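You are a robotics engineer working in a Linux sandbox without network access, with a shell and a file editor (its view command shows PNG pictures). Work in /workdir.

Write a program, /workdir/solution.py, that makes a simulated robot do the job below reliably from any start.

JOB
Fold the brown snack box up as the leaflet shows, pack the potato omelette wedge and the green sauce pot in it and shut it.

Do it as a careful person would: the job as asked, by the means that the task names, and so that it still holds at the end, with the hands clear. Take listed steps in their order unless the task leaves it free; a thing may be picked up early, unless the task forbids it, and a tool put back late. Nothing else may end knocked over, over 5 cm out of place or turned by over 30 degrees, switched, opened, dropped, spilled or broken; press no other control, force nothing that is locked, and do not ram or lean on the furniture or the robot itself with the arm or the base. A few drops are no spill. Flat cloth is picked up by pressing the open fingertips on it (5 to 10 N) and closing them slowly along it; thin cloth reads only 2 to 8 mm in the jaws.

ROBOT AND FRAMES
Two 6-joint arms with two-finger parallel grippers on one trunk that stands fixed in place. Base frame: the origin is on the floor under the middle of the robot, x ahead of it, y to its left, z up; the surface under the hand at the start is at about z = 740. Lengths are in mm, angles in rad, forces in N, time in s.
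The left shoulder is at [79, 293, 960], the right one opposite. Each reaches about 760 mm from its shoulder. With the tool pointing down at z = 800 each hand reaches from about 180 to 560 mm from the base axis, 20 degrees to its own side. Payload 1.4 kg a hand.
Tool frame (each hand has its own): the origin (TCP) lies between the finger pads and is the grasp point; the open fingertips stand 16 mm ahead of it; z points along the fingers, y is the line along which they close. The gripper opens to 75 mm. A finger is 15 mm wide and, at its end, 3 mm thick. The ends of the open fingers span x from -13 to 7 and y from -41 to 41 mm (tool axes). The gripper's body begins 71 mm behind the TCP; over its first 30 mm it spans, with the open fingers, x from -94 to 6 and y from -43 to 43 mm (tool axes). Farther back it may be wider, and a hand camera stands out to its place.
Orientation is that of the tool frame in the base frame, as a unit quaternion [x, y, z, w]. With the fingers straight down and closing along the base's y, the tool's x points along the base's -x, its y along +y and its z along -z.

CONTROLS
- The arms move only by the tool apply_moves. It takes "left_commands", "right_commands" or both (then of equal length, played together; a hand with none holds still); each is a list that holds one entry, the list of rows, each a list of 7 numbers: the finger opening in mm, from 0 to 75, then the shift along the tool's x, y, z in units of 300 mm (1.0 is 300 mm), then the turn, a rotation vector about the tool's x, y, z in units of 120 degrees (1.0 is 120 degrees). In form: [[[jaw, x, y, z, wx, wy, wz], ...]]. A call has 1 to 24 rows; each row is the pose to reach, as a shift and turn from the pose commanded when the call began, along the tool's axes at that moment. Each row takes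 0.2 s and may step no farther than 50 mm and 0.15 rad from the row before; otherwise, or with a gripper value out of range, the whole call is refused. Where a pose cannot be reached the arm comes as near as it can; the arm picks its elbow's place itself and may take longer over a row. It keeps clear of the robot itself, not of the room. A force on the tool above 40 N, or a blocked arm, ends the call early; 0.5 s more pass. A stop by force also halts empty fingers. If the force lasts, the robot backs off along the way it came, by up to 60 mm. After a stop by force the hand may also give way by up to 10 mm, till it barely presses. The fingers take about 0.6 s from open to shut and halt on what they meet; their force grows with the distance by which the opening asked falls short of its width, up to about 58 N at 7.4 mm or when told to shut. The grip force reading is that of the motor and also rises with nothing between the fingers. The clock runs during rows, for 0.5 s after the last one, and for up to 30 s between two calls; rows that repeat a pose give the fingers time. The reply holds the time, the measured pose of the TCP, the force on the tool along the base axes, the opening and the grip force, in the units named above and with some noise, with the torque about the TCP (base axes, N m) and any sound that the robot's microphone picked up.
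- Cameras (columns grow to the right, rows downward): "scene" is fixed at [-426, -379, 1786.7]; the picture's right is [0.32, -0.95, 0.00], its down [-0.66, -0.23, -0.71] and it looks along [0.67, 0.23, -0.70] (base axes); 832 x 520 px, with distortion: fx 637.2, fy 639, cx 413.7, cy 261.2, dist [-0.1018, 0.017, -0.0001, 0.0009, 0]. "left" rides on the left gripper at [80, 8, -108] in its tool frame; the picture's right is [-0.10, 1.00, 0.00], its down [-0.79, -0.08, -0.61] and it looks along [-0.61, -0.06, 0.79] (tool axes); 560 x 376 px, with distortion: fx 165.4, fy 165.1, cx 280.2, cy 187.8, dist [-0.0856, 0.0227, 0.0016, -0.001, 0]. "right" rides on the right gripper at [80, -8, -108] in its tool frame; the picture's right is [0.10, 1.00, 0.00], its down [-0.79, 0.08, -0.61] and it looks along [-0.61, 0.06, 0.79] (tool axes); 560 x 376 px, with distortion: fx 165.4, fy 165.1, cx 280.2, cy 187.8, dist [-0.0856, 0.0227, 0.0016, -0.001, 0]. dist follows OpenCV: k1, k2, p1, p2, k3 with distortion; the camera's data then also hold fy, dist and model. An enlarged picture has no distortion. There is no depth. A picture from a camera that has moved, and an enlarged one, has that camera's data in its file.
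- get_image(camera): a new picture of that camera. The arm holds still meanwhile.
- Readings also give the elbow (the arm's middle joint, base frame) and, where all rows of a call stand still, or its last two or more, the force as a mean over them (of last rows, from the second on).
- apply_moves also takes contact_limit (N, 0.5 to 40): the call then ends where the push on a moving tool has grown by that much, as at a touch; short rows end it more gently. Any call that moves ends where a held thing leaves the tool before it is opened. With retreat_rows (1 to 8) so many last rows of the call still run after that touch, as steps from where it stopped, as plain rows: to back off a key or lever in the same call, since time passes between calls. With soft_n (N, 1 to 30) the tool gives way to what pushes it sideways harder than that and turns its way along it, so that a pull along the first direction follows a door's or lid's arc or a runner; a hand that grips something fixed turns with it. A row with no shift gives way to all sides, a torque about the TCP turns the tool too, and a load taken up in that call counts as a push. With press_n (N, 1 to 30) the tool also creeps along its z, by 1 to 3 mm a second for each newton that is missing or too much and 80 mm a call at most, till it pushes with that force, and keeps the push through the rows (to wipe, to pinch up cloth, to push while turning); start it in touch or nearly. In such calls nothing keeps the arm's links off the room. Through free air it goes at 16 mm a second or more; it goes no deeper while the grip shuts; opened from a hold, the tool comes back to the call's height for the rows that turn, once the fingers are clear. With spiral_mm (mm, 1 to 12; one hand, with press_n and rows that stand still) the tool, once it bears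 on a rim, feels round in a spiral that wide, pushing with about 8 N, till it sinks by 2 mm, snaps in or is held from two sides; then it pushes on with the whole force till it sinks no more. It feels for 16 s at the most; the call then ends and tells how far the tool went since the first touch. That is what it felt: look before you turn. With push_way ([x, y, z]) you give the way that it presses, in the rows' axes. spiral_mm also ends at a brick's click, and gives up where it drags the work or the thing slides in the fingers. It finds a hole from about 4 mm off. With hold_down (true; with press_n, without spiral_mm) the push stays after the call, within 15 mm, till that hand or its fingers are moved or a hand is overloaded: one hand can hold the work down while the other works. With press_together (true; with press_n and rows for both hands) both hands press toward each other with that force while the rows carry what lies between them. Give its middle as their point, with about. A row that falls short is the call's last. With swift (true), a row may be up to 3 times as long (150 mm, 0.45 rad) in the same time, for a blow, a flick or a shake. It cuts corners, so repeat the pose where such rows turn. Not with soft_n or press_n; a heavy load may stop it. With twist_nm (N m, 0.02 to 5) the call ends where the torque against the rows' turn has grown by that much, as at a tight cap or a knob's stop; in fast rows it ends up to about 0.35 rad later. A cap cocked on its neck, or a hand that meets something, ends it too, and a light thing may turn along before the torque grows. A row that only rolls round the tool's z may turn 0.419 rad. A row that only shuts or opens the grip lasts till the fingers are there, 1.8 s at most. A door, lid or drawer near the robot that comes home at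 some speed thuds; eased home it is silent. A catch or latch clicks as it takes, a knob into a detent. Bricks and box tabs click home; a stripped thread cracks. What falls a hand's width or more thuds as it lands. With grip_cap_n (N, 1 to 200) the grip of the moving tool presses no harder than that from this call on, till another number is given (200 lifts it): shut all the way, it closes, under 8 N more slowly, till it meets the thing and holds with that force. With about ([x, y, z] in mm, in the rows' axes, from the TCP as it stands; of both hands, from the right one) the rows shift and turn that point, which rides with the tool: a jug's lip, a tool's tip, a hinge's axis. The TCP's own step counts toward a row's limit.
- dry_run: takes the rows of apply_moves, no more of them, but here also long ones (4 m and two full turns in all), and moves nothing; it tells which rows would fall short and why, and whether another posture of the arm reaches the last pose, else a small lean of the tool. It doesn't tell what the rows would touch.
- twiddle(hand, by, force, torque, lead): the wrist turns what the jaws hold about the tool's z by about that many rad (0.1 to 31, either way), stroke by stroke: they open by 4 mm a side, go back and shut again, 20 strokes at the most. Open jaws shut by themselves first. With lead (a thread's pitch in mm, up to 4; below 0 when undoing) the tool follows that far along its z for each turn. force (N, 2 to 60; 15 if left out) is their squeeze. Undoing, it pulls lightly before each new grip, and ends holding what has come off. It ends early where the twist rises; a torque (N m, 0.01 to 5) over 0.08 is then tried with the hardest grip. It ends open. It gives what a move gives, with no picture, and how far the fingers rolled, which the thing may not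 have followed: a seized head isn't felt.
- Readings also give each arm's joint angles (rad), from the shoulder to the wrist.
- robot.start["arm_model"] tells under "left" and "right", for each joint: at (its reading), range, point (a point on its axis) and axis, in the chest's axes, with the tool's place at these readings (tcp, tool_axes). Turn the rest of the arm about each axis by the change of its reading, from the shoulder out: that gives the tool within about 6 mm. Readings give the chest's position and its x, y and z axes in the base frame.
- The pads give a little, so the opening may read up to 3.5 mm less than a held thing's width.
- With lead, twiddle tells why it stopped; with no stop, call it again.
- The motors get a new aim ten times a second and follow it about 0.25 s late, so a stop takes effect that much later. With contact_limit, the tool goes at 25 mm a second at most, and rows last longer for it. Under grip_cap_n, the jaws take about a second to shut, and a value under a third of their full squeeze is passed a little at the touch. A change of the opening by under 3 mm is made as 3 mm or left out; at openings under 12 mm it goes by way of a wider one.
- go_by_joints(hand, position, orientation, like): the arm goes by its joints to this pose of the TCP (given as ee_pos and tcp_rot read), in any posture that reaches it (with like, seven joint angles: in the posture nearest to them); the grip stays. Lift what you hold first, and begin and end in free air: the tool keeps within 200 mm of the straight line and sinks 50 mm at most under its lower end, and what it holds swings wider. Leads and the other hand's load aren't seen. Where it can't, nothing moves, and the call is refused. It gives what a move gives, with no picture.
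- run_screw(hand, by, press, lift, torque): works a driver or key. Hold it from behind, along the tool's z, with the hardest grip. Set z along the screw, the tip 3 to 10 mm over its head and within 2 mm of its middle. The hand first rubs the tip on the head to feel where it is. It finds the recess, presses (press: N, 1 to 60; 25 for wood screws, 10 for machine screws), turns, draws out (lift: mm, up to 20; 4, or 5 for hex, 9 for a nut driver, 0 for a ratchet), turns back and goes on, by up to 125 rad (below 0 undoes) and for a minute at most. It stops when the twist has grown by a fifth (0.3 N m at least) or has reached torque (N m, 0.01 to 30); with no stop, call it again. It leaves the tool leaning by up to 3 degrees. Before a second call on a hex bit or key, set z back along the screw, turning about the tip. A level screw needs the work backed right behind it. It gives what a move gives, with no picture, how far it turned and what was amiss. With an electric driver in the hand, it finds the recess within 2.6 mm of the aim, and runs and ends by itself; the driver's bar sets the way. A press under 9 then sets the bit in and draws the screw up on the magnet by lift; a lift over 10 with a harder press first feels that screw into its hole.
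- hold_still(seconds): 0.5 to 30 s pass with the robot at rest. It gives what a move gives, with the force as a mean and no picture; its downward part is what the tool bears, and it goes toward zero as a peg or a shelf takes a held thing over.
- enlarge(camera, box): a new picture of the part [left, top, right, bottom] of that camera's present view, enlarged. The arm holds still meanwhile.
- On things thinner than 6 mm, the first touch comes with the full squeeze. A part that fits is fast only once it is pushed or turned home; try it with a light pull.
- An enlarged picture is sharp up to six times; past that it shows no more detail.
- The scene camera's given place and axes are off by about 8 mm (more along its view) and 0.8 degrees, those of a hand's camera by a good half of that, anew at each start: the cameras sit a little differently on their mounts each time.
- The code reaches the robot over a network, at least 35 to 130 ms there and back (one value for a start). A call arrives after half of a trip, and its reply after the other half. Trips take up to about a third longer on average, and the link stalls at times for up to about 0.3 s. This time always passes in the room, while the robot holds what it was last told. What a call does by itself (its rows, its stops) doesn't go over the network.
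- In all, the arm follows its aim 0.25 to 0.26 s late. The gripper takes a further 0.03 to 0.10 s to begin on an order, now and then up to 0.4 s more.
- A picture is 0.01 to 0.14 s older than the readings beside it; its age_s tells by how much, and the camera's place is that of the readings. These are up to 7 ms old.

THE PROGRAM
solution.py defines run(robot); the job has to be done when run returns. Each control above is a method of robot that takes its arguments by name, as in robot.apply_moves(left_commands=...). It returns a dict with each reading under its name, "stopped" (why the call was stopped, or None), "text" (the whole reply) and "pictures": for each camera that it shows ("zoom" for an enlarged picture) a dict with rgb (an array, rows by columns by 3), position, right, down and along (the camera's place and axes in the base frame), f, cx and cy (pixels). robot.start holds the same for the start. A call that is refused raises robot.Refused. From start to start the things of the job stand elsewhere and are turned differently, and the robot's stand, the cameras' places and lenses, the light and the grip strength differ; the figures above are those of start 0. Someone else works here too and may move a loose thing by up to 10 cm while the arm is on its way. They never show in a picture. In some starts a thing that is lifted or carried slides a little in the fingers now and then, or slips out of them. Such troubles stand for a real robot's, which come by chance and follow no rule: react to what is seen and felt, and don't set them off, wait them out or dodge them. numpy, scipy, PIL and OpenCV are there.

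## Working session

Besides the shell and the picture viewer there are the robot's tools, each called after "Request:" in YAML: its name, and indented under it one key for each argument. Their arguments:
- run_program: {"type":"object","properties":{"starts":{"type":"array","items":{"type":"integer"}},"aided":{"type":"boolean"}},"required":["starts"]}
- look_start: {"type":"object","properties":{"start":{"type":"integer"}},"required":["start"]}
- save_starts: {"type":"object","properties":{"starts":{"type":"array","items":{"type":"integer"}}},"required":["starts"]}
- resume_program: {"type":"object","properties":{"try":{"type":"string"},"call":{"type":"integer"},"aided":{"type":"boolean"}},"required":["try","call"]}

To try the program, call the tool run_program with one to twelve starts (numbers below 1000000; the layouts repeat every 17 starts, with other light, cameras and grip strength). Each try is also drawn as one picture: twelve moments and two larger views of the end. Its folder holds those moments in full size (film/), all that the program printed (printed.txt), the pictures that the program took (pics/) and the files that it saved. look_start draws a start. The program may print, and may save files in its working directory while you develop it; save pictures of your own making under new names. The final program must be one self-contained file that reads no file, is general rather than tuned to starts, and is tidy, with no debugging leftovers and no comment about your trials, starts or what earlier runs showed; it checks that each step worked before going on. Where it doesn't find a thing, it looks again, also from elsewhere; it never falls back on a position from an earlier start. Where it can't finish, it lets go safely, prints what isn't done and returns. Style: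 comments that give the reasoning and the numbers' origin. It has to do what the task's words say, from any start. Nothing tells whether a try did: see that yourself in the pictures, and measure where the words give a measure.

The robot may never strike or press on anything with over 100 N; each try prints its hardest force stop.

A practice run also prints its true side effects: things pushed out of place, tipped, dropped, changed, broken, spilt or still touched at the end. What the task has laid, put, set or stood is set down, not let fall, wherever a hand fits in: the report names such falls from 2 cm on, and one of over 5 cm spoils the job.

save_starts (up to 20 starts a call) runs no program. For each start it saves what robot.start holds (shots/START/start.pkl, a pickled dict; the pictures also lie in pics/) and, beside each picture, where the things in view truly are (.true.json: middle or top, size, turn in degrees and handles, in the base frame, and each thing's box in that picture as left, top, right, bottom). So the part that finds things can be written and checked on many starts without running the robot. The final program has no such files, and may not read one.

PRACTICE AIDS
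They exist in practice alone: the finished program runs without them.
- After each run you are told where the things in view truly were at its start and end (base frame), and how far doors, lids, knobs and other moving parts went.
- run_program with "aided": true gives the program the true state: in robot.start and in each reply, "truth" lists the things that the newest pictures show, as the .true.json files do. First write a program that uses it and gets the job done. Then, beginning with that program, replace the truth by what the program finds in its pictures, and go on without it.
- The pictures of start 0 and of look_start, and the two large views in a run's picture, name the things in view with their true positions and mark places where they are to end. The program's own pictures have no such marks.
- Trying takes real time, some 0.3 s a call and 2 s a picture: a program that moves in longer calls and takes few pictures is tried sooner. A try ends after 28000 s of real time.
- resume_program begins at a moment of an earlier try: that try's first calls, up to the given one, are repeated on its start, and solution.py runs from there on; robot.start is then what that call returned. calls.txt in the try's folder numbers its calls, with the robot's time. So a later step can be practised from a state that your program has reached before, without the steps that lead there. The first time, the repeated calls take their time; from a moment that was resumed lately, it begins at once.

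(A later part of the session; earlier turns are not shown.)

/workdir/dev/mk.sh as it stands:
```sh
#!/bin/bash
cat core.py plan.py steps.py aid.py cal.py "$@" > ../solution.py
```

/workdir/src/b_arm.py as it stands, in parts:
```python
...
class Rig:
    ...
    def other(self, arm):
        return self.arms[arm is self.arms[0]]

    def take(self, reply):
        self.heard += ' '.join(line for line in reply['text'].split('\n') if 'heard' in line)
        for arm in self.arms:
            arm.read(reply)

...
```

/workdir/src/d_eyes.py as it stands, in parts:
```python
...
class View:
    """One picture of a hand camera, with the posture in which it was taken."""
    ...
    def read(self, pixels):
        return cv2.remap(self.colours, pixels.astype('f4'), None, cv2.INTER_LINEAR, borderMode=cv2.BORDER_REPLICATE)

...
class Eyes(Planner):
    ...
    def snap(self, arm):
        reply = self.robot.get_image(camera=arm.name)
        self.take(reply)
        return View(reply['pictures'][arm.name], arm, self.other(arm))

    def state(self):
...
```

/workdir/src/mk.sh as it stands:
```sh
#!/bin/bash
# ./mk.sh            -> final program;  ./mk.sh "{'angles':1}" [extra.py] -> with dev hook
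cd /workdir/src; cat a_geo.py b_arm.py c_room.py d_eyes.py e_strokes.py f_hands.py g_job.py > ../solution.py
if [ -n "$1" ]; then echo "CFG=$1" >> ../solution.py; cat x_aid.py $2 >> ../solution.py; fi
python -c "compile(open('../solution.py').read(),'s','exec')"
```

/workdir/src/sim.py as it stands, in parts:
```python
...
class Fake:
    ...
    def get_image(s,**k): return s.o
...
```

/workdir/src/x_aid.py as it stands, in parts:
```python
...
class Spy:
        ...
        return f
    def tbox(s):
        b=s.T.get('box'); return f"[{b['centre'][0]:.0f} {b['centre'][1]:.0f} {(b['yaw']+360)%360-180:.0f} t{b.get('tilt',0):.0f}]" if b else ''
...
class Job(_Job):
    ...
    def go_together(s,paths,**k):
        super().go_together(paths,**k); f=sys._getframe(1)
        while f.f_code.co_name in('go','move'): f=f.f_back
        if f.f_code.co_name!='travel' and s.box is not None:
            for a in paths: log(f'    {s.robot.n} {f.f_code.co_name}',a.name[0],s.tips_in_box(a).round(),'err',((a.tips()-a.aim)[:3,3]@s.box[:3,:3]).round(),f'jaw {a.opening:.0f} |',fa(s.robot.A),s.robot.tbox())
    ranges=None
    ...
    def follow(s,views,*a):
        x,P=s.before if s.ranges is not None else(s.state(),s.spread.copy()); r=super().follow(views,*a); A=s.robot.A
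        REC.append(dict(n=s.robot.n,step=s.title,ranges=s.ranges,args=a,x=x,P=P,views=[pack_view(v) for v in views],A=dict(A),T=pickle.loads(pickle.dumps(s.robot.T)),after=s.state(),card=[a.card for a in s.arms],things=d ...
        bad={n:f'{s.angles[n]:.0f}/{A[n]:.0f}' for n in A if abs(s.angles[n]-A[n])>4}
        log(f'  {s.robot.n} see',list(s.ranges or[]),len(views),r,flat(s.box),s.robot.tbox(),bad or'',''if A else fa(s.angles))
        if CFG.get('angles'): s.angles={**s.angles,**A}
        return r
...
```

Request:
run_program:
  starts: [15,13,7,3]
  aided: true

```text
start 15: the program ran to its end; ended at 12 s after 8 calls; force stops 0; side effects: none; picture: runs/041_start15/film.png
truly, at the start (base frame, mm): brown snack box middle [378.0, -58.0, 741.0], turned 154.0 degrees; potato omelette wedge middle [493.0, 197.0, 752.0], turned 100.0 degrees; brown snack box inside top [377.0, -59.0, 742.0], turned 154.0 degrees; green sauce pot middle [610.0, -80.0, 752.0], turned 157.0 degrees; brown snack box back wall middle [336.0, -142.0, 741.0], turned to -0.0 degrees (shut 90.0, open 0.0); brown snack box lid middle [297.0, -222.0, 741.0], turned to -0.0 degrees (shut 90.0, open 0.0); brown snack box right side wall middle [277.0, -9.0, 741.0], turned to -0.0 degrees (shut 90.0, open 0.0); brown snack box left side wall middle [478.0, -108.0, 741.0], turned to -0.0 degrees (shut 90.0, open 0.0); brown snack box lid flap middle [259.0, -298.0, 741.0], turned to 0.0 degrees (shut 90.0, open 0.0); brown snack box front wall middle [419.0, 25.0, 741.0], turned to -0.0 degrees (shut 90.0, open 0.0); brown snack box right ear middle [317.0, 71.0, 741.0], turned to -0.0 degrees (shut 90.0, open 0.0); brown snack box wall top middle [434.0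, 55.0, 741.0], turned to -0.0 degrees (shut 90.0, open 0.0); brown snack box left ear middle [517.0, -28.0, 741.0], turned to -0.0 degrees (shut 90.0, open 0.0); brown snack box inner wall middle [448.0, 85.0, 741.0], turned to -0.0 degrees (shut 90.0, open 0.0); leaflet middle [475.0, -439.0, 873.0], turned -132.0 degrees
truly, at the end (base frame, mm): brown snack box middle [378.0, -58.0, 741.0], turned 154.0 degrees; potato omelette wedge middle [493.0, 197.0, 752.0], turned 100.0 degrees; brown snack box inside top [377.0, -59.0, 742.0], turned 154.0 degrees; green sauce pot middle [610.0, -80.0, 752.0], turned 157.0 degrees; leaflet middle [475.0, -439.0, 873.0], turned -132.0 degrees; brown snack box lid flap middle [259.0, -298.0, 741.0], turned to 0.0 degrees (shut 90.0, open 0.0); brown snack box lid middle [297.0, -222.0, 741.0], turned to -0.0 degrees (shut 90.0, open 0.0); brown snack box back wall middle [336.0, -142.0, 741.0], turned to -0.0 degrees (shut 90.0, open 0.0); brown snack box right ear middle [317.0, 71.0, 741.0], turned to -0.0 degrees (shut 90.0, open 0.0); brown snack box inner wall middle [448.0, 85.0, 741.0], turned to -0.0 degrees (shut 90.0, open 0.0); brown snack box left side wall middle [478.0, -108.0, 741.0], turned to -0.0 degrees (shut 90.0, open 0.0); brown snack box wall top middle [434.0, 55.0, 741.0], turned to -0.0 degrees (shut 90.0, open 0.0); brown snack box right side wall middle [277.0, -9.0, 741.0], turned to -0.0 degrees (shut 90.0, open 0.0); brown snack box front wall middle [419.0, 25.0, 741.0], turned to -0.0 degrees (shut 90.0, open 0.0)
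truly, parts that move: brown snack box back wall turns from 90 (shut) to 0 (open) degrees: -0 at the start, -0 to -0 on the way, -0 at the end; brown snack box lid turns from 90 (shut) to 0 (open) degrees: -0 at the start, -0 to -0 on the way, -0 at the end; brown snack box right side wall turns from 90 (shut) to 0 (open) degrees: -0 at the start, -0 to -0 on the way, -0 at the end; brown snack box left side wall turns from 90 (shut) to 0 (open) degrees: -0 at the start, -0 to -0 on the way, -0 at the end; brown snack box lid flap turns from 90 (shut) to 0 (open) degrees: 0 at the start, 0 to 0 on the way, 0 at the end; brown snack box front wall turns from 90 (shut) to 0 (open) degrees: -0 at the start, -0 to -0 on the way, -0 at the end; brown snack box right ear turns from 90 (shut) to 0 (open) degrees: -0 at the start, -0 to -0 on the way, -0 at the end; brown snack box wall top turns from 90 (shut) to 0 (open) degrees: -0 at the start, -0 to -0 on the way, -0 at the end
^^^^
  File "solution.py", line 1945, in snap
    v=super().snap(arm); v.png=cv2.imencode('.png',s.robot.last['pictures'][arm.name]['rgb'])[1]; v.n=s.robot.n; return v
  File "solution.py", line 887, in snap
    self.take(reply)
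    ~~~~~~~~~^^^^^^^
  File "solution.py", line 338, in take
    arm.read(reply)
    ~~~~~~~~^^^^^^^
  File "solution.py", line 231, in read
    x, y, z, w = unit(reply[self.name + '_tcp_rot'])
                      ~~~~~^^^^^^^^^^^^^^^^^^^^^^^^
KeyError: 'left_tcp_rot'

t12 n8

start 13: the program ran to its end; ended at 11 s after 8 calls; force stops 0; side effects: none; picture: runs/041_start13/film.png
truly, at the start (base frame, mm): brown snack box middle [340.0, -87.0, 741.0], turned 136.0 degrees; potato omelette wedge middle [528.0, 88.0, 752.0], turned 19.0 degrees; brown snack box inside top [339.0, -87.0, 742.0], turned 136.0 degrees; green sauce pot middle [706.0, 96.0, 752.0], turned 118.0 degrees; brown snack box left side wall middle [420.0, -165.0, 741.0], turned to -0.0 degrees (shut 90.0, open 0.0); brown snack box back wall middle [274.0, -153.0, 741.0], turned to -0.0 degrees (shut 90.0, open 0.0); brown snack box left ear middle [482.0, -101.0, 741.0], turned to -0.0 degrees (shut 90.0, open 0.0); brown snack box lid middle [212.0, -217.0, 741.0], turned to -0.0 degrees (shut 90.0, open 0.0); brown snack box front wall middle [405.0, -20.0, 741.0], turned to -0.0 degrees (shut 90.0, open 0.0); brown snack box right side wall middle [259.0, -8.0, 741.0], turned to -0.0 degrees (shut 90.0, open 0.0); brown snack box wall top middle [428.0, 4.0, 741.0], turned to -0.0 degrees (shut 90.0, open 0.0); brown snack box inner wall middle [451.0, 28.0, 741.0], turned to -0.0 degrees (shut 90.0, open 0.0); brown snack box lid flap middle [152.0, -278.0, 741.0], turned to 0.0 degrees (shut 90.0, open 0.0); brown snack box right ear middle [322.0, 55.0, 741.0], turned to -0.0 degrees (shut 90.0, open 0.0); leaflet middle [439.0, -477.0, 873.0], turned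 -156.0 degrees
truly, at the end (base frame, mm): brown snack box middle [340.0, -87.0, 741.0], turned 136.0 degrees; potato omelette wedge middle [528.0, 88.0, 752.0], turned 19.0 degrees; brown snack box inside top [339.0, -87.0, 742.0], turned 136.0 degrees; green sauce pot middle [706.0, 96.0, 752.0], turned 118.0 degrees; leaflet middle [439.0, -477.0, 873.0], turned -156.0 degrees; brown snack box lid middle [212.0, -217.0, 741.0], turned to -0.0 degrees (shut 90.0, open 0.0); brown snack box lid flap middle [152.0, -278.0, 741.0], turned to 0.0 degrees (shut 90.0, open 0.0); brown snack box back wall middle [274.0, -153.0, 741.0], turned to -0.0 degrees (shut 90.0, open 0.0); brown snack box left side wall middle [420.0, -165.0, 741.0], turned to -0.0 degrees (shut 90.0, open 0.0); brown snack box right ear middle [322.0, 55.0, 741.0], turned to -0.0 degrees (shut 90.0, open 0.0); brown snack box left ear middle [482.0, -101.0, 741.0], turned to -0.0 degrees (shut 90.0, open 0.0); brown snack box right side wall middle [259.0, -8.0, 741.0], turned to -0.0 degrees (shut 90.0, open 0.0); brown snack box front wall middle [405.0, -20.0, 741.0], turned to -0.0 degrees (shut 90.0, open 0.0)
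truly, parts that move: brown snack box left side wall turns from 90 (shut) to 0 (open) degrees: -0 at the start, -0 to -0 on the way, -0 at the end; brown snack box back wall turns from 90 (shut) to 0 (open) degrees: -0 at the start, -0 to -0 on the way, -0 at the end; brown snack box left ear turns from 90 (shut) to 0 (open) degrees: -0 at the start, -0 to -0 on the way, -0 at the end; brown snack box lid turns from 90 (shut) to 0 (open) degrees: -0 at the start, -0 to -0 on the way, -0 at the end; brown snack box front wall turns from 90 (shut) to 0 (open) degrees: -0 at the start, -0 to -0 on the way, -0 at the end; brown snack box right side wall turns from 90 (shut) to 0 (open) degrees: -0 at the start, -0 to -0 on the way, -0 at the end; brown snack box wall top turns from 90 (shut) to 0 (open) degrees: -0 at the start, -0 to -0 on the way, -0 at the end; brown snack box inner wall turns from 90 (shut) to 0 (open) degrees: -0 at the start, -0 to -0 on the way, -0 at the end
^^^^
  File "solution.py", line 1945, in snap
    v=super().snap(arm); v.png=cv2.imencode('.png',s.robot.last['pictures'][arm.name]['rgb'])[1]; v.n=s.robot.n; return v
  File "solution.py", line 887, in snap
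    self.take(reply)
    ~~~~~~~~~^^^^^^^
  File "solution.py", line 338, in take
    arm.read(reply)
    ~~~~~~~~^^^^^^^
  File "solution.py", line 231, in read
    x, y, z, w = unit(reply[self.name + '_tcp_rot'])
                      ~~~~~^^^^^^^^^^^^^^^^^^^^^^^^
KeyError: 'left_tcp_rot'

t11 n8

start 7: the program ran to its end; ended at 11 s after 8 calls; force stops 0; side effects: none; picture: runs/041_start7/film.png
truly, at the start (base frame, mm): brown snack box middle [402.0, -202.0, 741.0], turned 162.0 degrees; potato omelette wedge middle [491.0, 206.0, 752.0], turned 57.0 degrees; brown snack box inside top [402.0, -203.0, 742.0], turned 162.0 degrees; green sauce pot middle [445.0, 81.0, 752.0], turned 163.0 degrees; brown snack box lid flap middle [318.0, -456.0, 741.0], turned to 0.0 degrees (shut 90.0, open 0.0); brown snack box lid middle [344.0, -375.0, 741.0], turned to -0.0 degrees (shut 90.0, open 0.0); brown snack box back wall middle [373.0, -290.0, 741.0], turned to -0.0 degrees (shut 90.0, open 0.0); raw quail middle [371.0, 728.0, 771.0], turned -87.0 degrees; wooden spit handle middle [480.0, 720.0, 753.0], turned -90.0 degrees; brown snack box right side wall middle [296.0, -166.0, 741.0], turned to -0.0 degrees (shut 90.0, open 0.0)
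truly, at the end (base frame, mm): brown snack box middle [402.0, -202.0, 741.0], turned 162.0 degrees; potato omelette wedge middle [491.0, 206.0, 752.0], turned 57.0 degrees; brown snack box inside top [402.0, -203.0, 742.0], turned 162.0 degrees; green sauce pot middle [445.0, 81.0, 752.0], turned 163.0 degrees; brown snack box back wall middle [373.0, -290.0, 741.0], turned to -0.0 degrees (shut 90.0, open 0.0); brown snack box lid middle [344.0, -375.0, 741.0], turned to -0.0 degrees (shut 90.0, open 0.0); brown snack box right side wall middle [296.0, -166.0, 741.0], turned to -0.0 degrees (shut 90.0, open 0.0); brown snack box lid flap middle [318.0, -456.0, 741.0], turned to 0.0 degrees (shut 90.0, open 0.0); brown snack box left side wall middle [508.0, -237.0, 741.0], turned to -0.0 degrees (shut 90.0, open 0.0); brown snack box right ear middle [324.0, -82.0, 741.0], turned to -0.0 degrees (shut 90.0, open 0.0); brown snack box front wall middle [431.0, -113.0, 741.0], turned to -0.0 degrees (shut 90.0, open 0.0); brown snack box wall top middle [442.0, -82.0, 741.0], turned to -0.0 degrees (shut 90.0, open 0.0); brown snack box left ear middle [536.0, -152.0, 741.0], turned to -0.0 degrees (shut 90.0, open 0.0); brown snack box inner wall middle [452.0, -50.0, 741.0], turned to -0.0 degrees (shut 90.0, open 0.0)
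truly, parts that move: brown snack box lid flap turns from 90 (shut) to 0 (open) degrees: 0 at the start, 0 to 0 on the way, 0 at the end; brown snack box lid turns from 90 (shut) to 0 (open) degrees: -0 at the start, -0 to -0 on the way, -0 at the end; brown snack box back wall turns from 90 (shut) to 0 (open) degrees: -0 at the start, -0 to -0 on the way, -0 at the end; brown snack box right side wall turns from 90 (shut) to 0 (open) degrees: -0 at the start, -0 to -0 on the way, -0 at the end; brown snack box left side wall turns from 90 (shut) to 0 (open) degrees: -0 at the start, -0 to -0 on the way, -0 at the end; brown snack box right ear turns from 90 (shut) to 0 (open) degrees: -0 at the start, -0 to -0 on the way, -0 at the end; brown snack box front wall turns from 90 (shut) to 0 (open) degrees: -0 at the start, -0 to -0 on the way, -0 at the end; brown snack box wall top turns from 90 (shut) to 0 (open) degrees: -0 at the start, -0 to -0 on the way, -0 at the end
^^^^
  File "solution.py", line 1945, in snap
    v=super().snap(arm); v.png=cv2.imencode('.png',s.robot.last['pictures'][arm.name]['rgb'])[1]; v.n=s.robot.n; return v
  File "solution.py", line 887, in snap
    self.take(reply)
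    ~~~~~~~~~^^^^^^^
  File "solution.py", line 338, in take
    arm.read(reply)
    ~~~~~~~~^^^^^^^
  File "solution.py", line 231, in read
    x, y, z, w = unit(reply[self.name + '_tcp_rot'])
                      ~~~~~^^^^^^^^^^^^^^^^^^^^^^^^
KeyError: 'left_tcp_rot'

t11 n8

start 3: the program ran to its end; ended at 12 s after 8 calls; force stops 0; side effects: none; picture: runs/041_start3/film.png
truly, at the start (base frame, mm): brown snack box middle [331.0, -57.0, 741.0], turned 120.0 degrees; potato omelette wedge middle [563.0, -10.0, 752.0], turned 91.0 degrees; brown snack box inside top [330.0, -58.0, 742.0], turned 120.0 degrees; green sauce pot middle [393.0, 93.0, 754.0], turned 102.0 degrees; brown snack box back wall middle [250.0, -103.0, 741.0], turned to -0.0 degrees (shut 90.0, open 0.0); brown snack box left side wall middle [386.0, -155.0, 741.0], turned to -0.0 degrees (shut 90.0, open 0.0); brown snack box lid middle [172.0, -147.0, 741.0], turned to 0.0 degrees (shut 90.0, open 0.0); brown snack box front wall middle [412.0, -11.0, 741.0], turned to -0.0 degrees (shut 90.0, open 0.0); brown snack box left ear middle [464.0, -110.0, 741.0], turned to -0.0 degrees (shut 90.0, open 0.0); brown snack box right side wall middle [276.0, 40.0, 741.0], turned to -0.0 degrees (shut 90.0, open 0.0); brown snack box wall top middle [441.0, 5.0, 741.0], turned to 0.0 degrees (shut 90.0, open 0.0); brown snack box lid flap middle [98.0, -189.0, 741.0], turned to 0.0 degrees (shut 90.0, open 0.0); brown snack box right ear middle [353.0, 84.0, 741.0], turned to -0.0 degrees (shut 90.0, open 0.0); brown snack box inner wall middle [470.0, 22.0, 741.0], turned to 0.0 degrees (shut 90.0, open 0.0); leaflet middle [473.0, -460.0, 873.0], turned -135.0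 degrees
truly, at the end (base frame, mm): brown snack box middle [331.0, -57.0, 741.0], turned 120.0 degrees; potato omelette wedge middle [563.0, -10.0, 752.0], turned 91.0 degrees; brown snack box inside top [330.0, -58.0, 742.0], turned 120.0 degrees; green sauce pot middle [393.0, 93.0, 754.0], turned 102.0 degrees; leaflet middle [473.0, -460.0, 873.0], turned -135.0 degrees; brown snack box left side wall middle [386.0, -155.0, 741.0], turned to -0.0 degrees (shut 90.0, open 0.0); brown snack box lid middle [172.0, -147.0, 741.0], turned to 0.0 degrees (shut 90.0, open 0.0); brown snack box back wall middle [250.0, -103.0, 741.0], turned to -0.0 degrees (shut 90.0, open 0.0); brown snack box right ear middle [353.0, 84.0, 741.0], turned to -0.0 degrees (shut 90.0, open 0.0); brown snack box left ear middle [464.0, -110.0, 741.0], turned to -0.0 degrees (shut 90.0, open 0.0); brown snack box right side wall middle [276.0, 40.0, 741.0], turned to -0.0 degrees (shut 90.0, open 0.0)
truly, parts that move: brown snack box back wall turns from 90 (shut) to 0 (open) degrees: -0 at the start, -0 to -0 on the way, -0 at the end; brown snack box left side wall turns from 90 (shut) to 0 (open) degrees: -0 at the start, -0 to -0 on the way, -0 at the end; brown snack box lid turns from 90 (shut) to 0 (open) degrees: 0 at the start, 0 to 0 on the way, 0 at the end; brown snack box front wall turns from 90 (shut) to 0 (open) degrees: -0 at the start, -0 to -0 on the way, -0 at the end; brown snack box left ear turns from 90 (shut) to 0 (open) degrees: -0 at the start, -0 to -0 on the way, -0 at the end; brown snack box right side wall turns from 90 (shut) to 0 (open) degrees: -0 at the start, -0 to -0 on the way, -0 at the end; brown snack box wall top turns from 90 (shut) to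 0 (open) degrees: 0 at the start, 0 to 0 on the way, 0 at the end; brown snack box lid flap turns from 90 (shut) to 0 (open) degrees: 0 at the start, 0 to 0 on the way, 0 at the end
^^^^
  File "solution.py", line 1945, in snap
    v=super().snap(arm); v.png=cv2.imencode('.png',s.robot.last['pictures'][arm.name]['rgb'])[1]; v.n=s.robot.n; return v
  File "solution.py", line 887, in snap
    self.take(reply)
    ~~~~~~~~~^^^^^^^
  File "solution.py", line 338, in take
    arm.read(reply)
    ~~~~~~~~^^^^^^^
  File "solution.py", line 231, in read
    x, y, z, w = unit(reply[self.name + '_tcp_rot'])
                      ~~~~~^^^^^^^^^^^^^^^^^^^^^^^^
KeyError: 'left_tcp_rot'

t11 n8
```

```bash
cd /workdir/src; python - <<'E'
s=open('d_eyes.py').read()
s=s.replace("""        reply = self.robot.get_image(camera=arm.name)
        self.take(reply)
        return View(reply['pictures'][arm.name], arm, self.other(arm))
""","""        return View(self.robot.get_image(camera=arm.name)['pictures'][arm.name], arm, self.other(arm))
""")
open('d_eyes.py','w').write(s)
E
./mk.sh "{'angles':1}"
```

```text
(no output)
```

Request:
run_program:
  starts: [15]
  aided: true

```text
start 15: the program ran to its end; ended at 704 s after 296 calls; force stops 0; side effects: none; picture: runs/042_start15/film.png
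truly, at the start (base frame, mm): brown snack box middle [378.0, -58.0, 741.0], turned 154.0 degrees; potato omelette wedge middle [493.0, 197.0, 752.0], turned 100.0 degrees; brown snack box inside top [377.0, -59.0, 742.0], turned 154.0 degrees; green sauce pot middle [610.0, -80.0, 752.0], turned 157.0 degrees; brown snack box back wall middle [336.0, -142.0, 741.0], turned to -0.0 degrees (shut 90.0, open 0.0); brown snack box lid middle [297.0, -222.0, 741.0], turned to -0.0 degrees (shut 90.0, open 0.0); brown snack box right side wall middle [277.0, -9.0, 741.0], turned to -0.0 degrees (shut 90.0, open 0.0); brown snack box left side wall middle [478.0, -108.0, 741.0], turned to -0.0 degrees (shut 90.0, open 0.0); brown snack box lid flap middle [259.0, -298.0, 741.0], turned to 0.0 degrees (shut 90.0, open 0.0); brown snack box front wall middle [419.0, 25.0, 741.0], turned to -0.0 degrees (shut 90.0, open 0.0); brown snack box right ear middle [317.0, 71.0, 741.0], turned to -0.0 degrees (shut 90.0, open 0.0); brown snack box wall top middle [434.0, 55.0, 741.0], turned to -0.0 degrees (shut 90.0, open 0.0); brown snack box left ear middle [517.0, -28.0, 741.0], turned to -0.0 degrees (shut 90.0, open 0.0); brown snack box inner wall middle [448.0, 85.0, 741.0], turned to -0.0 degrees (shut 90.0, open 0.0); leaflet middle [475.0, -439.0, 873.0], turned -132.0 degrees
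truly, at the end (base frame, mm): brown snack box middle [398.0, -66.0, 741.0], turned 152.0 degrees; potato omelette wedge middle [493.0, 197.0, 752.0], turned 100.0 degrees; brown snack box inside top [397.0, -68.0, 742.0], turned 152.0 degrees; green sauce pot middle [610.0, -80.0, 752.0], turned 157.0 degrees; leaflet middle [475.0, -439.0, 873.0], turned -132.0 degrees; brown snack box lid flap middle [273.0, -303.0, 741.0], turned to 0.0 degrees (shut 90.0, open 0.0); brown snack box lid middle [313.0, -228.0, 741.0], turned to 0.0 degrees (shut 90.0, open 0.0); brown snack box back wall middle [355.0, -149.0, 741.0], turned to -0.0 degrees (shut 90.0, open 0.0); brown snack box left side wall middle [471.0, -105.0, 772.0], turned to 87.9 degrees (shut 90.0, open 0.0); brown snack box right side wall middle [325.0, -28.0, 772.0], turned to 87.7 degrees (shut 90.0, open 0.0); brown snack box right ear middle [378.0, 9.0, 773.0], turned to 95.4 degrees (shut 90.0, open 0.0); brown snack box left ear middle [472.0, -39.0, 773.0], turned to 92.5 degrees (shut 90.0, open 0.0); brown snack box inner wall middle [472.0, 75.0, 744.0], turned to 5.8 degrees (shut 90.0, open 0.0); brown snack box wall top middle [457.0, 46.0, 741.0], turned to -0.3 degrees (shut 90.0, open 0.0)
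truly, parts that move: brown snack box back wall turns from 90 (shut) to 0 (open) degrees: -0 at the start, -0 to 0.3 on the way, -0 at the end; brown snack box lid turns from 90 (shut) to 0 (open) degrees: -0 at the start, -0 to -0 on the way, 0 at the end; brown snack box right side wall turns from 90 (shut) to 0 (open) degrees: -0 at the start, -0 to 153.2 on the way, 87.7 at the end; brown snack box left side wall turns from 90 (shut) to 0 (open) degrees: -0 at the start, -0 to 157.8 on the way, 87.9 at the end; brown snack box lid flap turns from 90 (shut) to 0 (open) degrees: 0 at the start, 0 to 0 on the way, 0 at the end; brown snack box front wall turns from 90 (shut) to 0 (open) degrees: -0 at the start, -0.3 to -0 on the way, 0 at the end; brown snack box right ear turns from 90 (shut) to 0 (open) degrees: -0 at the start, -27.5 to 161.7 on the way, 95.4 at the end; brown snack box wall top turns from 90 (shut) to 0 (open) degrees: -0 at the start, -0.8 to 11.7 on the way, -0.3 at the end
Not done: lift inner keeps failing
t704 n296 Lwall+,Lwall+,Lwall+,Fwall+,Lwall-,Lwall-,Lwall-,Fwall-,ear+,ear-,Linner,Linner,Linner,Linner,Linner,Linner,Linner
```

```bash
cd /workdir/runs/042_start15; wc log.txt; head -125 log.txt | cut -c1-170
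```

```text
  217  3766 20681 log.txt
  20 pot 0.67 [620. -80.   0.] (array([610., -80., 752.]), 157)
  20 wedge 0.53 [496. 204.  96.] (array([493., 197., 752.]), 100)
  22 see [] 1 (np.int64(210), np.int64(211)) [385.8 -56.  -26.5] [378 -58 -26 t0]  
  24 see [] 1 (np.int64(166), np.int64(174)) [386.1 -56.5 -26.5] [378 -58 -26 t0]  
  26 see [] 1 (np.int64(164), np.int64(170)) [386.3 -56.5 -26.5] [378 -58 -26 t0]  
  28 see [] 1 (np.int64(180), np.int64(180)) [386.4 -56.8 -26.5] [378 -58 -26 t0]  
  30 see [] 1 (np.int64(99), np.int64(99)) [386.5 -56.9 -26.5] [378 -58 -26 t0]  
  32 see [] 1 (np.int64(164), np.int64(165)) [386.4 -56.9 -26.5] [378 -58 -26 t0]  
  34 see [] 1 (np.int64(152), np.int64(153)) [386.5 -56.9 -26.5] [378 -58 -26 t0]  
  36 see [] 1 (np.int64(124), np.int64(125)) [386.4 -56.9 -26.5] [378 -58 -26 t0]  
  38 see [] 1 (np.int64(151), np.int64(151)) [386.3 -56.8 -26.5] [378 -58 -26 t0]  
  41 see [] 1 (np.int64(213), np.int64(215)) [387.4 -56.  -26.4] [378 -58 -26 t0]  
  43 see [] 1 (np.int64(150), np.int64(151)) [387.3 -56.3 -26.4] [378 -58 -26 t0]  
  45 see [] 1 (np.int64(160), np.int64(160)) [386.5 -56.5 -26.4] [378 -58 -26 t0]  
  47 see [] 1 (np.int64(170), np.int64(170)) [386.1 -56.8 -26.5] [378 -58 -26 t0]  
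  49 see [] 1 (np.int64(148), np.int64(148)) [386.  -56.7 -26.5] [378 -58 -26 t0]  
  52 see [] 1 (np.int64(87), np.int64(87)) [386.1 -56.7 -26.5] [378 -58 -26 t0]  
  54 see [] 1 (np.int64(236), np.int64(237)) [386.2 -56.6 -26.5] [378 -58 -26 t0]  
  56 see [] 1 (np.int64(108), np.int64(109)) [386.3 -56.6 -26.5] [378 -58 -26 t0]  
  58 see [] 1 (np.int64(141), np.int64(141)) [386.3 -56.7 -26.5] [378 -58 -26 t0]  
  60 pot 0.69 [616. -80.   0.] (array([610., -80., 752.]), 157)
  60 wedge 0.51 [496. 200.  96.] (array([493., 197., 752.]), 100)
== 60 t111 lift wall+ |  | true 
  plan right room 15 cpu 0 z[-0.  0. -1.]x[ 0. -1. -0.]
  62 see [] 1 (np.int64(174), np.int64(177)) [386.3 -56.9 -26.3] [378 -58 -26 t0]  
    63 press r [106. -26.  -1.] err [-2. -1. -2.] jaw 75 |  [378 -58 -26 t0]
    64 lift r [109. -26.  -2.] err [ 1. -1. -3.] jaw 68 |  [379 -59 -26 t0]
    65 lift r [ 96. -25.  12.] err [-6. -0. -9.] jaw 45 |  [379 -58 -26 t0]
    66 lift r [102. -26.  69.] err [-0. -1. -2.] jaw 52 |  [379 -58 -26 t0]
  68 see ['wall+'] 1 (np.int64(83), np.int64(83)) [387.1 -57.4 -26.4] [379 -58 -26 t0]  
== 68 t135 lift wall+ |  | true 
  plan right room 15 cpu 0 z[-0.  0. -1.]x[ 0. -1. -0.]
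  70 see [] 1 (np.int64(174), np.int64(175)) [387.  -57.1 -26.4] [379 -58 -26 t0]  
    71 press r [107. -25.  -2.] err [-1. -0. -3.] jaw 75 |  [379 -58 -26 t0]
    72 lift r [108. -26.  -2.] err [-0. -1. -3.] jaw 70 |  [380 -59 -26 t0]
    73 lift r [ 94. -24.  12.] err [ -7.   1. -10.] jaw 46 |  [380 -58 -26 t0]
    74 lift r [101. -25.  70.] err [-0.  0. -2.] jaw 52 |  [380 -58 -27 t0]
  76 see ['wall+'] 1 (np.int64(84), np.int64(84)) [388.5 -57.5 -26.6] [380 -58 -27 t0]  
== 76 t157 lift wall+ |  | true 
  plan right room 15 cpu 0 z[-0.  0. -1.]x[ 0. -1. -0.]
  78 see [] 1 (np.int64(172), np.int64(175)) [388.1 -57.3 -26.5] [380 -58 -27 t0]  
    79 press r [109. -27.  -1.] err [ 0. -2. -2.] jaw 75 |  [380 -58 -27 t0]
    80 lift r [113. -26.  -2.] err [ 5. -1. -3.] jaw 62 |  [382 -59 -27 t0]
    81 lift r [102. -26.  11.] err [-5. -1. -9.] jaw 42 | wall+=5 [382 -58 -26 t0]
    82 lift r [107. -26.  67.] err [ 0. -1. -2.] jaw 49 | wall+=6 [382 -59 -27 t0]
  84 see ['wall+'] 1 (np.int64(83), np.int64(83)) [389.9 -57.9 -26.5] [382 -59 -27 t0]  
== 84 t175 fold wall+ | wall+=6 | true wall+=6
  plan right room 13 cpu 0 z[-0.3  0.5 -0.8]x[-0.5 -0.8 -0.3] z[ 0.  0. -1.]x[0.5 0.9 0. ]
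  88 see [] 1 (np.int64(202), np.int64(205)) [390.5 -57.5 -26.5] [382 -59 -27 t0]  
    89 press l [-29.  95.  -1.] err [-4. -0. -3.] jaw 50 | wall+=6 [382 -59 -27 t0]
  91 see [] 1 (np.int64(107), np.int64(110)) [390.  -57.5 -26.5] [382 -59 -26 t0]  
    92 sweep r [146. -16.   2.] err [ 5. -1. -3.] jaw 0 | wall+=6 [382 -59 -26 t0]
    93 sweep r [ 41. -20.  24.] err [ 2. -5.  3.] jaw 0 | wall+=152 ear+=-21 [382 -59 -27 t0]
    95 fold r [101. -15.  48.] err [ 1. -0.  1.] jaw 0 | wall+=93 ear+=-22 [382 -59 -27 t0]
    96 withdraw r [100. -16. 124.] err [ 0. -1. -4.] jaw 0 | wall+=93 ear+=-22 [382 -59 -27 t0]
    97 let_up l [-29.  96.   4.] err [-5.  1. -6.] jaw 50 | wall+=93 ear+=-22 [382 -58 -26 t0]
    98 withdraw l [-26.  66.  81.] err [ 0.  0. -3.] jaw 50 | wall+=93 ear+=-22 [382 -58 -26 t0]
  101 see ['wall+', 'ear+'] 1 (np.int64(162), np.int64(164)) [390.7 -56.2 -26.5] [382 -58 -26 t0]  
== 101 t221 lift wall- | wall+=93 ear+=-22 | true wall+=93 ear+=-22
  plan right room 15 cpu 0 z[ 0.  0. -1.]x[-0. -1. -0.]
  105 see [] 1 (np.int64(175), np.int64(178)) [390.8 -56.8 -26.8] [382 -58 -26 t0]  
    106 press r [-112.   -1.   -2.] err [-4. -1. -3.] jaw 75 | wall+=93 ear+=-22 [382 -58 -26 t0]
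    107 lift r [-113.   -1.   -2.] err [-4. -1. -3.] jaw 68 | wall+=93 ear+=-22 [379 -57 -26 t0]
    108 lift r [-100.    2.   12.] err [ 6.  2. -9.] jaw 46 | wall+=92 wall-=2 ear+=-21 [383 -58 -27 t0]
    109 lift r [-104.    0.   70.] err [ 2.  0. -1.] jaw 52 | wall+=92 wall-=3 ear+=-21 [383 -58 -27 t0]
  111 see ['wall-'] 1 (np.int64(149), np.int64(151)) [391.7 -56.7 -26.8] [383 -58 -27 t0]  
== 111 t251 lift wall- | wall+=92 wall-=3 ear+=-21 | true wall+=92 wall-=3 ear+=-21
  plan right room 15 cpu 0 z[ 0.  0. -1.]x[-0. -1. -0.]
  113 see [] 1 (np.int64(177), np.int64(182)) [392.3 -56.4 -26.9] [383 -58 -27 t0]  
    114 press r [-111.   -2.   -2.] err [-2. -2. -2.] jaw 75 | wall+=92 wall-=3 ear+=-21 [383 -58 -27 t0]
    115 lift r [-112.   -2.   -2.] err [-3. -2. -3.] jaw 68 | wall+=92 wall-=3 ear+=-21 [381 -57 -27 t0]
    116 lift r [-98.   0.  12.] err [ 7.  0. -9.] jaw 45 | wall+=92 wall-=4 ear+=-21 [381 -56 -26 t0]
    117 lift r [-104.   -2.   69.] err [ 1. -2. -2.] jaw 52 | wall+=92 wall-=4 ear+=-21 [381 -56 -26 t0]
  119 see ['wall-'] 1 (np.int64(151), np.int64(152)) [390.  -54.8 -26.5] [381 -56 -26 t0]  
== 119 t272 lift wall- | wall+=92 wall-=4 ear+=-21 | true wall+=92 wall-=4 ear+=-21
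  plan right room 15 cpu 0 z[ 0.  0. -1.]x[-0. -1. -0.]
  121 see [] 1 (np.int64(178), np.int64(181)) [390.5 -54.3 -26.7] [381 -56 -26 t0]  
    122 press r [-111.   -1.   -1.] err [-3. -1. -2.] jaw 75 | wall+=92 wall-=4 ear+=-21 [381 -56 -26 t0]
    123 lift r [-112.   -2.   -2.] err [-4. -2. -3.] jaw 66 | wall+=92 wall-=4 ear+=-21 [379 -54 -26 t0]
    124 lift r [-99.   0.  11.] err [ 6.  0. -9.] jaw 43 | wall+=92 wall-=8 ear+=-21 [381 -55 -26 t0]
    125 lift r [-104.   -0.   68.] err [ 1. -0. -2.] jaw 50 | wall+=92 wall-=8 ear+=-21 [381 -55 -26 t0]
  127 see ['wall-'] 1 (np.int64(149), np.int64(151)) [389.9 -53.6 -26.5] [381 -55 -26 t0]  
== 127 t293 fold wall- | wall+=92 wall-=8 ear+=-21 | true wall+=92 wall-=8 ear+=-21
  131 see [] 1 (np.int64(166), np.int64(171)) [389.2 -54.1 -26.4] [381 -55 -26 t0]  
    132 press l [-34.  -0.  -1.] err [-4. -0. -3.] jaw 75 | wall+=92 wall-=8 ear+=-21 [381 -55 -26 t0]
    133 drag l [-2.  5. -1.] err [-3. -4. -3.] jaw 75 | wall+=92 wall-=8 ear+=-21 [406 -64 -30 t0]
    134 drag l [-2.  5. -1.] err [-1. -7. -3.] jaw 75 | wall+=92 wall-=8 ear+=-21 [407 -64 -30 t0]
    135 drag l [-35.  -0.  -1.] err [-1. -0. -2.] jaw 75 | wall+=92 wall-=8 ear+=-21 [407 -64 -30 t0]
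    136 let_up l [-38.   1.   4.] err [-4.  1. -6.] jaw 75 | wall+=92 wall-=8 ear+=-21 [406 -64 -30 t0]
    137 withdraw l [-65.   0.  81.] err [-1.  1. -3.] jaw 75 | wall+=92 wall-=8 ear+=-21 [406 -64 -30 t0]
  138 see [] 1 (np.int64(159), np.int64(162)) [414.  -62.7 -29.7] [406 -64 -30 t0]  
  plan left room 15 cpu 2 z[ 0.4 -0.2 -0.9]x[-0.  -1.   0.2] z[ 0.  0. -1.]x[-1.  -0.3  0. ]
  142 see [] 1 (np.int64(255), np.int64(264)) [415.1 -62.8 -29.8] [406 -64 -30 t0]  
    143 press r [  -0. -151.   -1.] err [-0. -1. -2.] jaw 50 | wall+=92 wall-=8 ear+=-21 [406 -64 -30 t0]
  145 see [] 1 (np.int64(135), np.int64(146)) [414.8 -62.2 -29.7] [406 -64 -30 t0]  
    146 sweep l [-142.  -13.    1.] err [-3.  2. -2.] jaw 0 | wall+=92 wall-=7 ear+=-21 [406 -64 -30 t0]
    147 sweep l [-29. -14.  31.] err [ 9.  1. 11.] jaw 0 | wall+=92 wall-=150 ear+=-21 ear-=-13 [406 -64 -30 t0]
    149 fold l [-100.  -15.   48.] err [-3.  0.  0.] jaw 0 | wall+=92 wall-=91 ear+=-21 ear-=-12 [406 -64 -30 t0]
    150 withdraw l [-111.   12.  122.] err [ 1.  1. -0.] jaw 0 | wall+=92 wall-=90 ear+=-21 ear-=-12 [406 -64 -30 t0]
    151 let_up r [  -2. -152.    7.] err [-2. -1. -3.] jaw 50 | wall+=92 wall-=90 ear+=-21 ear-=-12 [406 -64 -30 t0]
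    152 withdraw r [   0. -150.   88.] err [-0.  1. -1.] jaw 50 | wall+=92 wall-=90 ear+=-21 ear-=-12 [406 -64 -30 t0]
  155 see ['wall-', 'ear-'] 1 (np.int64(273), np.int64(280)) [415.  -62.3 -29.8] [406 -64 -30 t0]  
== 155 t359 fold_ear ear+ | wall+=92 wall-=90 ear+=-21 ear-=-12 | true wall+=92 wall-=90 ear+=-21 ear-=-12
  plan left room 9 cpu 0 z[ 0.5 -0.3 -0.8]x[-0.1 -1.   0.3] z[-0.   0.6 -0.8]x[-0.  -0.8 -0.6]
  157 see [] 1 (np.int64(138), np.int64(191)) [415.1 -62.1 -30. ] [406 -64 -30 t0]  
    158 fold_ear r [ 81. -45.   8.] err [-0. -3. -1.] jaw 40 | wall+=92 wall-=90 ear+=-21 ear-=-12 [406 -64 -30 t0]
    159 fold_ear r [ 80. -46.   6.] err [-1. -4.  1.] jaw 1 | wall+=88 wall-=90 ear+=-21 ear-=-12 [406 -63 -30 t0]
  161 see [] 1 (np.int64(50), np.int64(50)) [415.8 -60.5 -30. ] [406 -63 -30 t0]  
    162 sweep l [138.  85.  21.] err [-0.  3. -3.] jaw 0 | wall+=88 wall-=90 ear+=-11 ear-=-12 [406 -63 -30 t0]
    163 sweep l [62. 23. 32.] err [ 5. -2.  7.] jaw 0 | wall+=88 wall-=90 ear+=156 ear-=-12 [406 -63 -30 t0]
    165 fold_ear l [46. 83. 27.] err [1. 3. 1.] jaw 0 | wall+=88 wall-=90 ear+=93 ear-=-12 [407 -63 -30 t0]
    166 withdraw l [ 44. 113.  99.] err [-0.  3. -1.] jaw 0 | wall+=88 wall-=90 ear+=93 ear-=-12 [407 -63 -30 t0]
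    168 let_go r [ 81. -46.   6.] err [-0. -2.  1.] jaw 30 | wall+=88 wall-=90 ear+=93 ear-=-12 [407 -63 -30 t0]
    169 withdraw r [  82. -103.   58.] err [ 0. -3. -4.] jaw 30 | wall+=88 wall-=90 ear+=93 ear-=-12 [407 -63 -30 t0]
  172 see ['wall+', 'ear+'] 1 (np.int64(149), np.int64(151)) [415.5 -61.9 -29.9] [407 -63 -30 t0] {'ear+': '121/93'} 
== 172 t405 fold_ear ear- | wall+=88 wall-=90 ear+=93 ear-=-12 | true wall+=88 wall-=90 ear+=93 ear-=-12
  plan left room 17 cpu 0 z[-0.  -0.6 -0.8]x[-0.9 -0.4  0.3] z[ 0.   0.5 -0.9]x[ 0.  -0.9 -0.5]
  175 see [] 1 (np.int64(119), np.int64(139)) [416.2 -60.9 -30.2] [407 -63 -30 t0]  
    176 fold_ear r [-81. -44.   7.] err [-0. -2. -1.] jaw 40 | wall+=88 wall-=90 ear+=93 ear-=-12 [407 -63 -30 t0]
    177 fold_ear r [-81. -46.   4.] err [-0. -4.  0.] jaw 1 | wall+=88 wall-=88 ear+=93 ear-=-12 [407 -63 -30 t0]
  179 see [] 1 (np.int64(122), np.int64(126)) [416.5 -61.9 -30.2] [407 -63 -30 t0]  
    180 sweep l [-123.   94.   25.] err [-1.  0.  0.] jaw 0 | wall+=88 wall-=88 ear+=93 ear-=-9 [407 -63 -30 t0]
    181 sweep l [-63.  24.  23.] err [-8. -2. -2.] jaw 0 | wall+=88 wall-=88 ear+=93 ear-=161 [407 -64 -30 t0]
    183 fold_ear l [-43.  75.  27.] err [-0. -2.  0.] jaw 0 | wall+=88 wall-=88 ear+=93 ear-=96 [407 -63 -30 t0]
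    184 withdraw l [-70.  89.  97.] err [-1. -2. -3.] jaw 0 | wall+=88 wall-=88 ear+=93 ear-=96 [407 -63 -30 t0]
```

```bash
cd /workdir/src; sed -i "s/len(views),r,flat/len(views),'%d\/%d'%tuple(r),flat/; s/|',fa(s.robot.A),s.robot.tbox())/|',s.robot.news(),s.robot.tbox())/" x_aid.py; python - <<'E'
s=open('x_aid.py').read()
s=s.replace("    def tbox(s):","""    told={}
    def news(s):
        d={n:a for n,a in s.A.items() if abs(a-s.told.get(n,0))>.9}; s.told={**s.told,**d}; return ' '.join(f'{n}={a:.0f}' for n,a in d.items())
    def tbox(s):""")
open('x_aid.py','w').write(s)
E
cd ../runs/042_start15; sed -n '126,220p' log.txt | sed 's/np.int64//g; s/wall+=8. wall-=8.//; s/ear+=9. ear-=9.//' | cut -c1-150; grep -n "def lift" -A26 ../../dev/steps.py | cut -c1-250
```

```text
    186 let_go r [-82. -46.   3.] err [-0. -4. -1.] jaw 30 |   [407 -63 -30 t0]
    187 withdraw r [-81. -99.  59.] err [ 1. -1. -2.] jaw 30 |   [407 -63 -30 t0]
  190 see ['wall-', 'ear-'] 1 ((205), (219)) [415.4 -61.2 -30.3] [407 -63 -30 t0] {'ear-': '108/96'} 
== 190 t454 lift inner |   | true wall+=88 wall-=88 ear+=93 ear-=96
  192 see [] 1 ((230), (246)) [416.2 -61.5 -30.8] [407 -63 -30 t0]  
    193 press r [ -3. -32.   1.] err [-3. -2. -2.] jaw 75 |   [407 -63 -30 t0]
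    194 drag r [-18. -44.   0.] err [-5. -2. -3.] jaw 75 |   [399 -67 -29 t0]
    195 drag r [-17. -43.   1.] err [-7. -1. -2.] jaw 75 |   [399 -67 -29 t0]
    196 drag r [ -0. -30.   1.] err [ 2.  2. -2.] jaw 75 |   [399 -67 -29 t0]
    197 let_up r [ -3. -33.   9.] err [ 0. -1. -2.] jaw 75 |   [398 -68 -29 t0]
    198 withdraw r [  8. -60.  86.] err [ 1. -1.  0.] jaw 75 |   [398 -68 -29 t0]
  199 see [] 1 ((198), (201)) [406.6 -66.4 -29.8] [398 -68 -29 t0]  
  201 see [] 1 ((218), (245)) [406.8 -65.9 -29.8] [398 -68 -29 t0]  
    202 press r [ -2. -32.   1.] err [-2. -2. -2.] jaw 75 |   [398 -68 -29 t0]
    203 drag r [-12. -35.   1.] err [-5. -2. -3.] jaw 75 |   [397 -68 -29 t0]
    204 drag r [-13. -35.   1.] err [-9. -0. -3.] jaw 75 |   [397 -68 -29 t0]
    205 drag r [  1. -31.   1.] err [ 3.  2. -2.] jaw 75 |   [397 -68 -29 t0]
    206 let_up r [ -2. -34.   9.] err [ 0. -1. -2.] jaw 75 |   [396 -68 -29 t0]
    207 withdraw r [  8. -63.  83.] err [ 1. -2. -2.] jaw 75 |   [396 -68 -29 t0]
  208 see [] 1 ((197), (202)) [404.9 -66.7 -29.5] [396 -68 -29 t0]  
  210 see [] 1 ((223), (245)) [405.  -66.1 -29.6] [396 -68 -29 t0]  
    211 press r [ -2. -33.   1.] err [-2. -3. -2.] jaw 75 |   [396 -68 -29 t0]
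    212 drag r [-11. -35.   1.] err [-5. -3. -2.] jaw 75 |   [396 -68 -29 t0]
    213 drag r [-12. -35.   1.] err [-9. -2. -2.] jaw 75 |   [396 -68 -29 t0]
    214 drag r [  1. -32.   1.] err [ 3.  1. -2.] jaw 75 |   [396 -68 -29 t0]
    215 let_up r [ -3. -37.   7.] err [-1. -4. -5.] jaw 75 |   [396 -68 -29 t0]
    216 withdraw r [  8. -62.  83.] err [-0. -1. -2.] jaw 75 |   [396 -68 -29 t0]
  217 see [] 1 ((190), (203)) [404.5 -66.4 -29.3] [396 -68 -29 t0]  
  219 see [] 1 ((215), (242)) [404.5 -66.  -29.4] [396 -68 -29 t0]  
    220 press r [ -2. -32.   1.] err [-2. -2. -2.] jaw 75 |   [396 -68 -29 t0]
    221 drag r [-11. -34.   0.] err [-5. -2. -3.] jaw 75 |   [395 -68 -29 t0]
    222 drag r [-12. -33.   1.] err [-10.  -1.  -2.] jaw 75 |   [395 -68 -29 t0]
    223 drag r [  1. -31.   1.] err [ 3.  1. -2.] jaw 75 |   [395 -68 -29 t0]
    224 let_up r [ -3. -35.   8.] err [-0. -3. -3.] jaw 75 |   [395 -68 -29 t0]
    225 withdraw r [  9. -60.  85.] err [ 2. -0. -1.] jaw 75 |   [395 -68 -29 t0]
  226 see [] 1 ((189), (201)) [403.8 -66.2 -29.2] [395 -68 -29 t0]  
  228 see [] 1 ((213), (245)) [404.  -65.6 -29.2] [395 -68 -29 t0]  
    229 press r [ -1. -33.   1.] err [-1. -3. -2.] jaw 75 |   [395 -68 -29 t0]
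    230 drag r [-10. -35.   0.] err [-4. -3. -3.] jaw 75 |   [394 -68 -29 t0]
    231 drag r [-11. -34.   1.] err [-9. -1. -2.] jaw 75 |   [394 -68 -29 t0]
    232 drag r [  2. -32.   1.] err [ 4.  0. -2.] jaw 75 |   [394 -68 -29 t0]
    233 let_up r [ -2. -36.   5.] err [-0. -3. -6.] jaw 75 |   [394 -68 -29 t0]
    234 withdraw r [  9. -61.  84.] err [ 0. -0. -2.] jaw 75 |   [394 -68 -29 t0]
  235 see [] 1 ((191), (201)) [402.6 -66.3 -29. ] [394 -68 -29 t0]  
  plan left room 8 cpu 2 z[ 0. -0. -1.]x[-1.  0. -0.]
  238 see [] 1 ((204), (208)) [404.1 -67.6 -28.8] [394 -68 -29 t0]  
    239 press l [-25. 155.  -2.] err [-0.  0. -3.] jaw 74 |   [394 -68 -29 t0]
    240 lift l [-24. 157.  -2.] err [ 1.  3. -3.] jaw 64 |   [396 -68 -28 t0]
    241 lift l [-24. 153.  11.] err [ 1. -1. -3.] jaw 63 |   top=12 inner=12 [396 -68 -28 t0]
    242 lift l [-25. 155.  61.] err [-0.  1. -3.] jaw 70 |   [395 -68 -28 t0]
  245 see ['inner'] 1 ((64), (66)) [403.9 -67.1 -27.8] [395 -68 -28 t0]  
== 245 t544 lift inner |   | true wall+=88 wall-=88 ear+=93 ear-=96
  plan left room 8 cpu 0 z[ 0. -0. -1.]x[-1.  0. -0.]
  248 see [] 1 ((202), (206)) [405.2 -67.8 -27.9] [395 -68 -28 t0]  
    249 press l [-26. 155.  -2.] err [-1.  1. -2.] jaw 75 |   [395 -68 -28 t0]
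    250 lift l [-26. 155.  -2.] err [-1.  1. -3.] jaw 73 |   [395 -68 -28 t0]
    251 lift l [-24. 144.   8.] err [ 1. -8. -8.] jaw 48 |   [397 -68 -28 t0]
    252 lift l [-25. 151.  63.] err [-0. -1. -3.] jaw 55 |   [397 -67 -28 t0]
  255 see ['inner'] 1 ((63), (65)) [405.9 -66.2 -27.7] [397 -67 -28 t0]  
== 255 t579 lift inner |   | true wall+=88 wall-=88 ear+=93 ear-=96
  plan left room 8 cpu 0 z[ 0. -0. -1.]x[-1.  0. -0.]
  258 see [] 1 ((198), (204)) [406.4 -66.2 -27.9] [397 -67 -28 t0]  
    259 press l [-26. 157.  -1.] err [-1.  2. -2.] jaw 74 |   [397 -67 -28 t0]
    260 lift l [-26. 160.  -2.] err [-1.  6. -2.] jaw 60 |   [398 -65 -28 t0]
    261 lift l [-25. 158.  11.] err [-0.  1. -3.] jaw 60 |   top=5 inner=17 [398 -66 -28 t0]
    262 lift l [-26. 157.  62.] err [-1. -0. -2.] jaw 67 |   inner=2 [397 -67 -28 t0]
  265 see ['inner'] 1 ((63), (65)) [406.9 -65.2 -27.7] [397 -67 -28 t0]  
== 265 t609 lift inner |   inner=2 | true wall+=88 wall-=88 ear+=93 ear-=96 inner=2
  plan left room 8 cpu 0 z[ 0. -0. -1.]x[-1.  0. -0.]
  268 see [] 1 ((203), (206)) [407.3 -65.5 -27.8] [397 -67 -28 t0]  
    269 press l [-26. 156.  -1.] err [-1.  2. -2.] jaw 74 |   inner=2 [397 -67 -28 t0]
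    270 lift l [-27. 161.  -2.] err [-2.  7. -2.] jaw 58 |   inner=3 [398 -65 -28 t0]
    271 lift l [-26. 159.  12.] err [-1.  0. -1.] jaw 56 |   top=5 inner=20 [398 -65 -28 t0]
    272 lift l [-26. 157.  60.] err [-1. -1. -3.] jaw 63 |   top=-1 inner=3 [397 -68 -28 t0]
  275 see ['inner'] 1 ((63), (65)) [406.7 -66.8 -27.5] [397 -68 -28 t0]  
== 275 t639 lift inner |   top=-1 inner=3 | true wall+=88 wall-=88 ear+=93 ear-=96 top=-1 inner=3
  plan left room 8 cpu 0 z[ 0. -0. -1.]x[-1.  0. -0.]
  278 see [] 1 ((197), (202)) [406.9 -67.3 -27.8] [397 -68 -28 t0]  
    279 press l [-26. 158.  -2.] err [-1.  4. -2.] jaw 75 |   top=-1 inner=3 [397 -68 -28 t0]
    280 lift l [-26. 162.  -2.] err [-1.  7. -2.] jaw 63 |   inner=4 [399 -65 -28 t0]
    281 lift l [-25. 158.  11.] err [-0. -1. -3.] jaw 59 |   top=5 inner=21 [398 -67 -28 t0]
    282 lift l [-27. 159.  63.] err [-2.  1. -1.] jaw 66 |   inner=5 [397 -68 -28 t0]
  285 see ['inner'] 1 ((63), (66)) [406.6 -66.8 -27.6] [397 -68 -28 t0]  
== 285 t669 lift inner |   inner=5 | true wall+=88 wall-=88 ear+=92 ear-=95 inner=5
  plan left room 8 cpu 0 z[ 0. -0. -1.]x[-1.  0. -0.]
  288 see [] 1 ((202), (206)) [407.7 -67.1 -27.8] [397 -68 -28 t0]  
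    289 press l [-27. 157.  -1.] err [-2.  3. -2.] jaw 75 |   inner=5 [397 -68 -28 t0]
    290 lift l [-27. 160.  -2.] err [-2.  6. -2.] jaw 60 |   top=-1 inner=6 [399 -66 -28 t0]
    291 lift l [-26. 158.  11.] err [-1.  1. -3.] jaw 59 |   top=5 inner=22 [399 -66 -28 t0]
    292 lift l [-26. 158.  60.] err [-1. -0. -3.] jaw 66 |   inner=6 [398 -66 -28 t0]
  295 see ['inner'] 1 ((63), (65)) [407.3 -65.7 -27.7] [398 -66 -28 t0]  
== 295 t699 lift inner |   inner=6 | true wall+=88 wall-=88 ear+=92 ear-=95 inner=6
```

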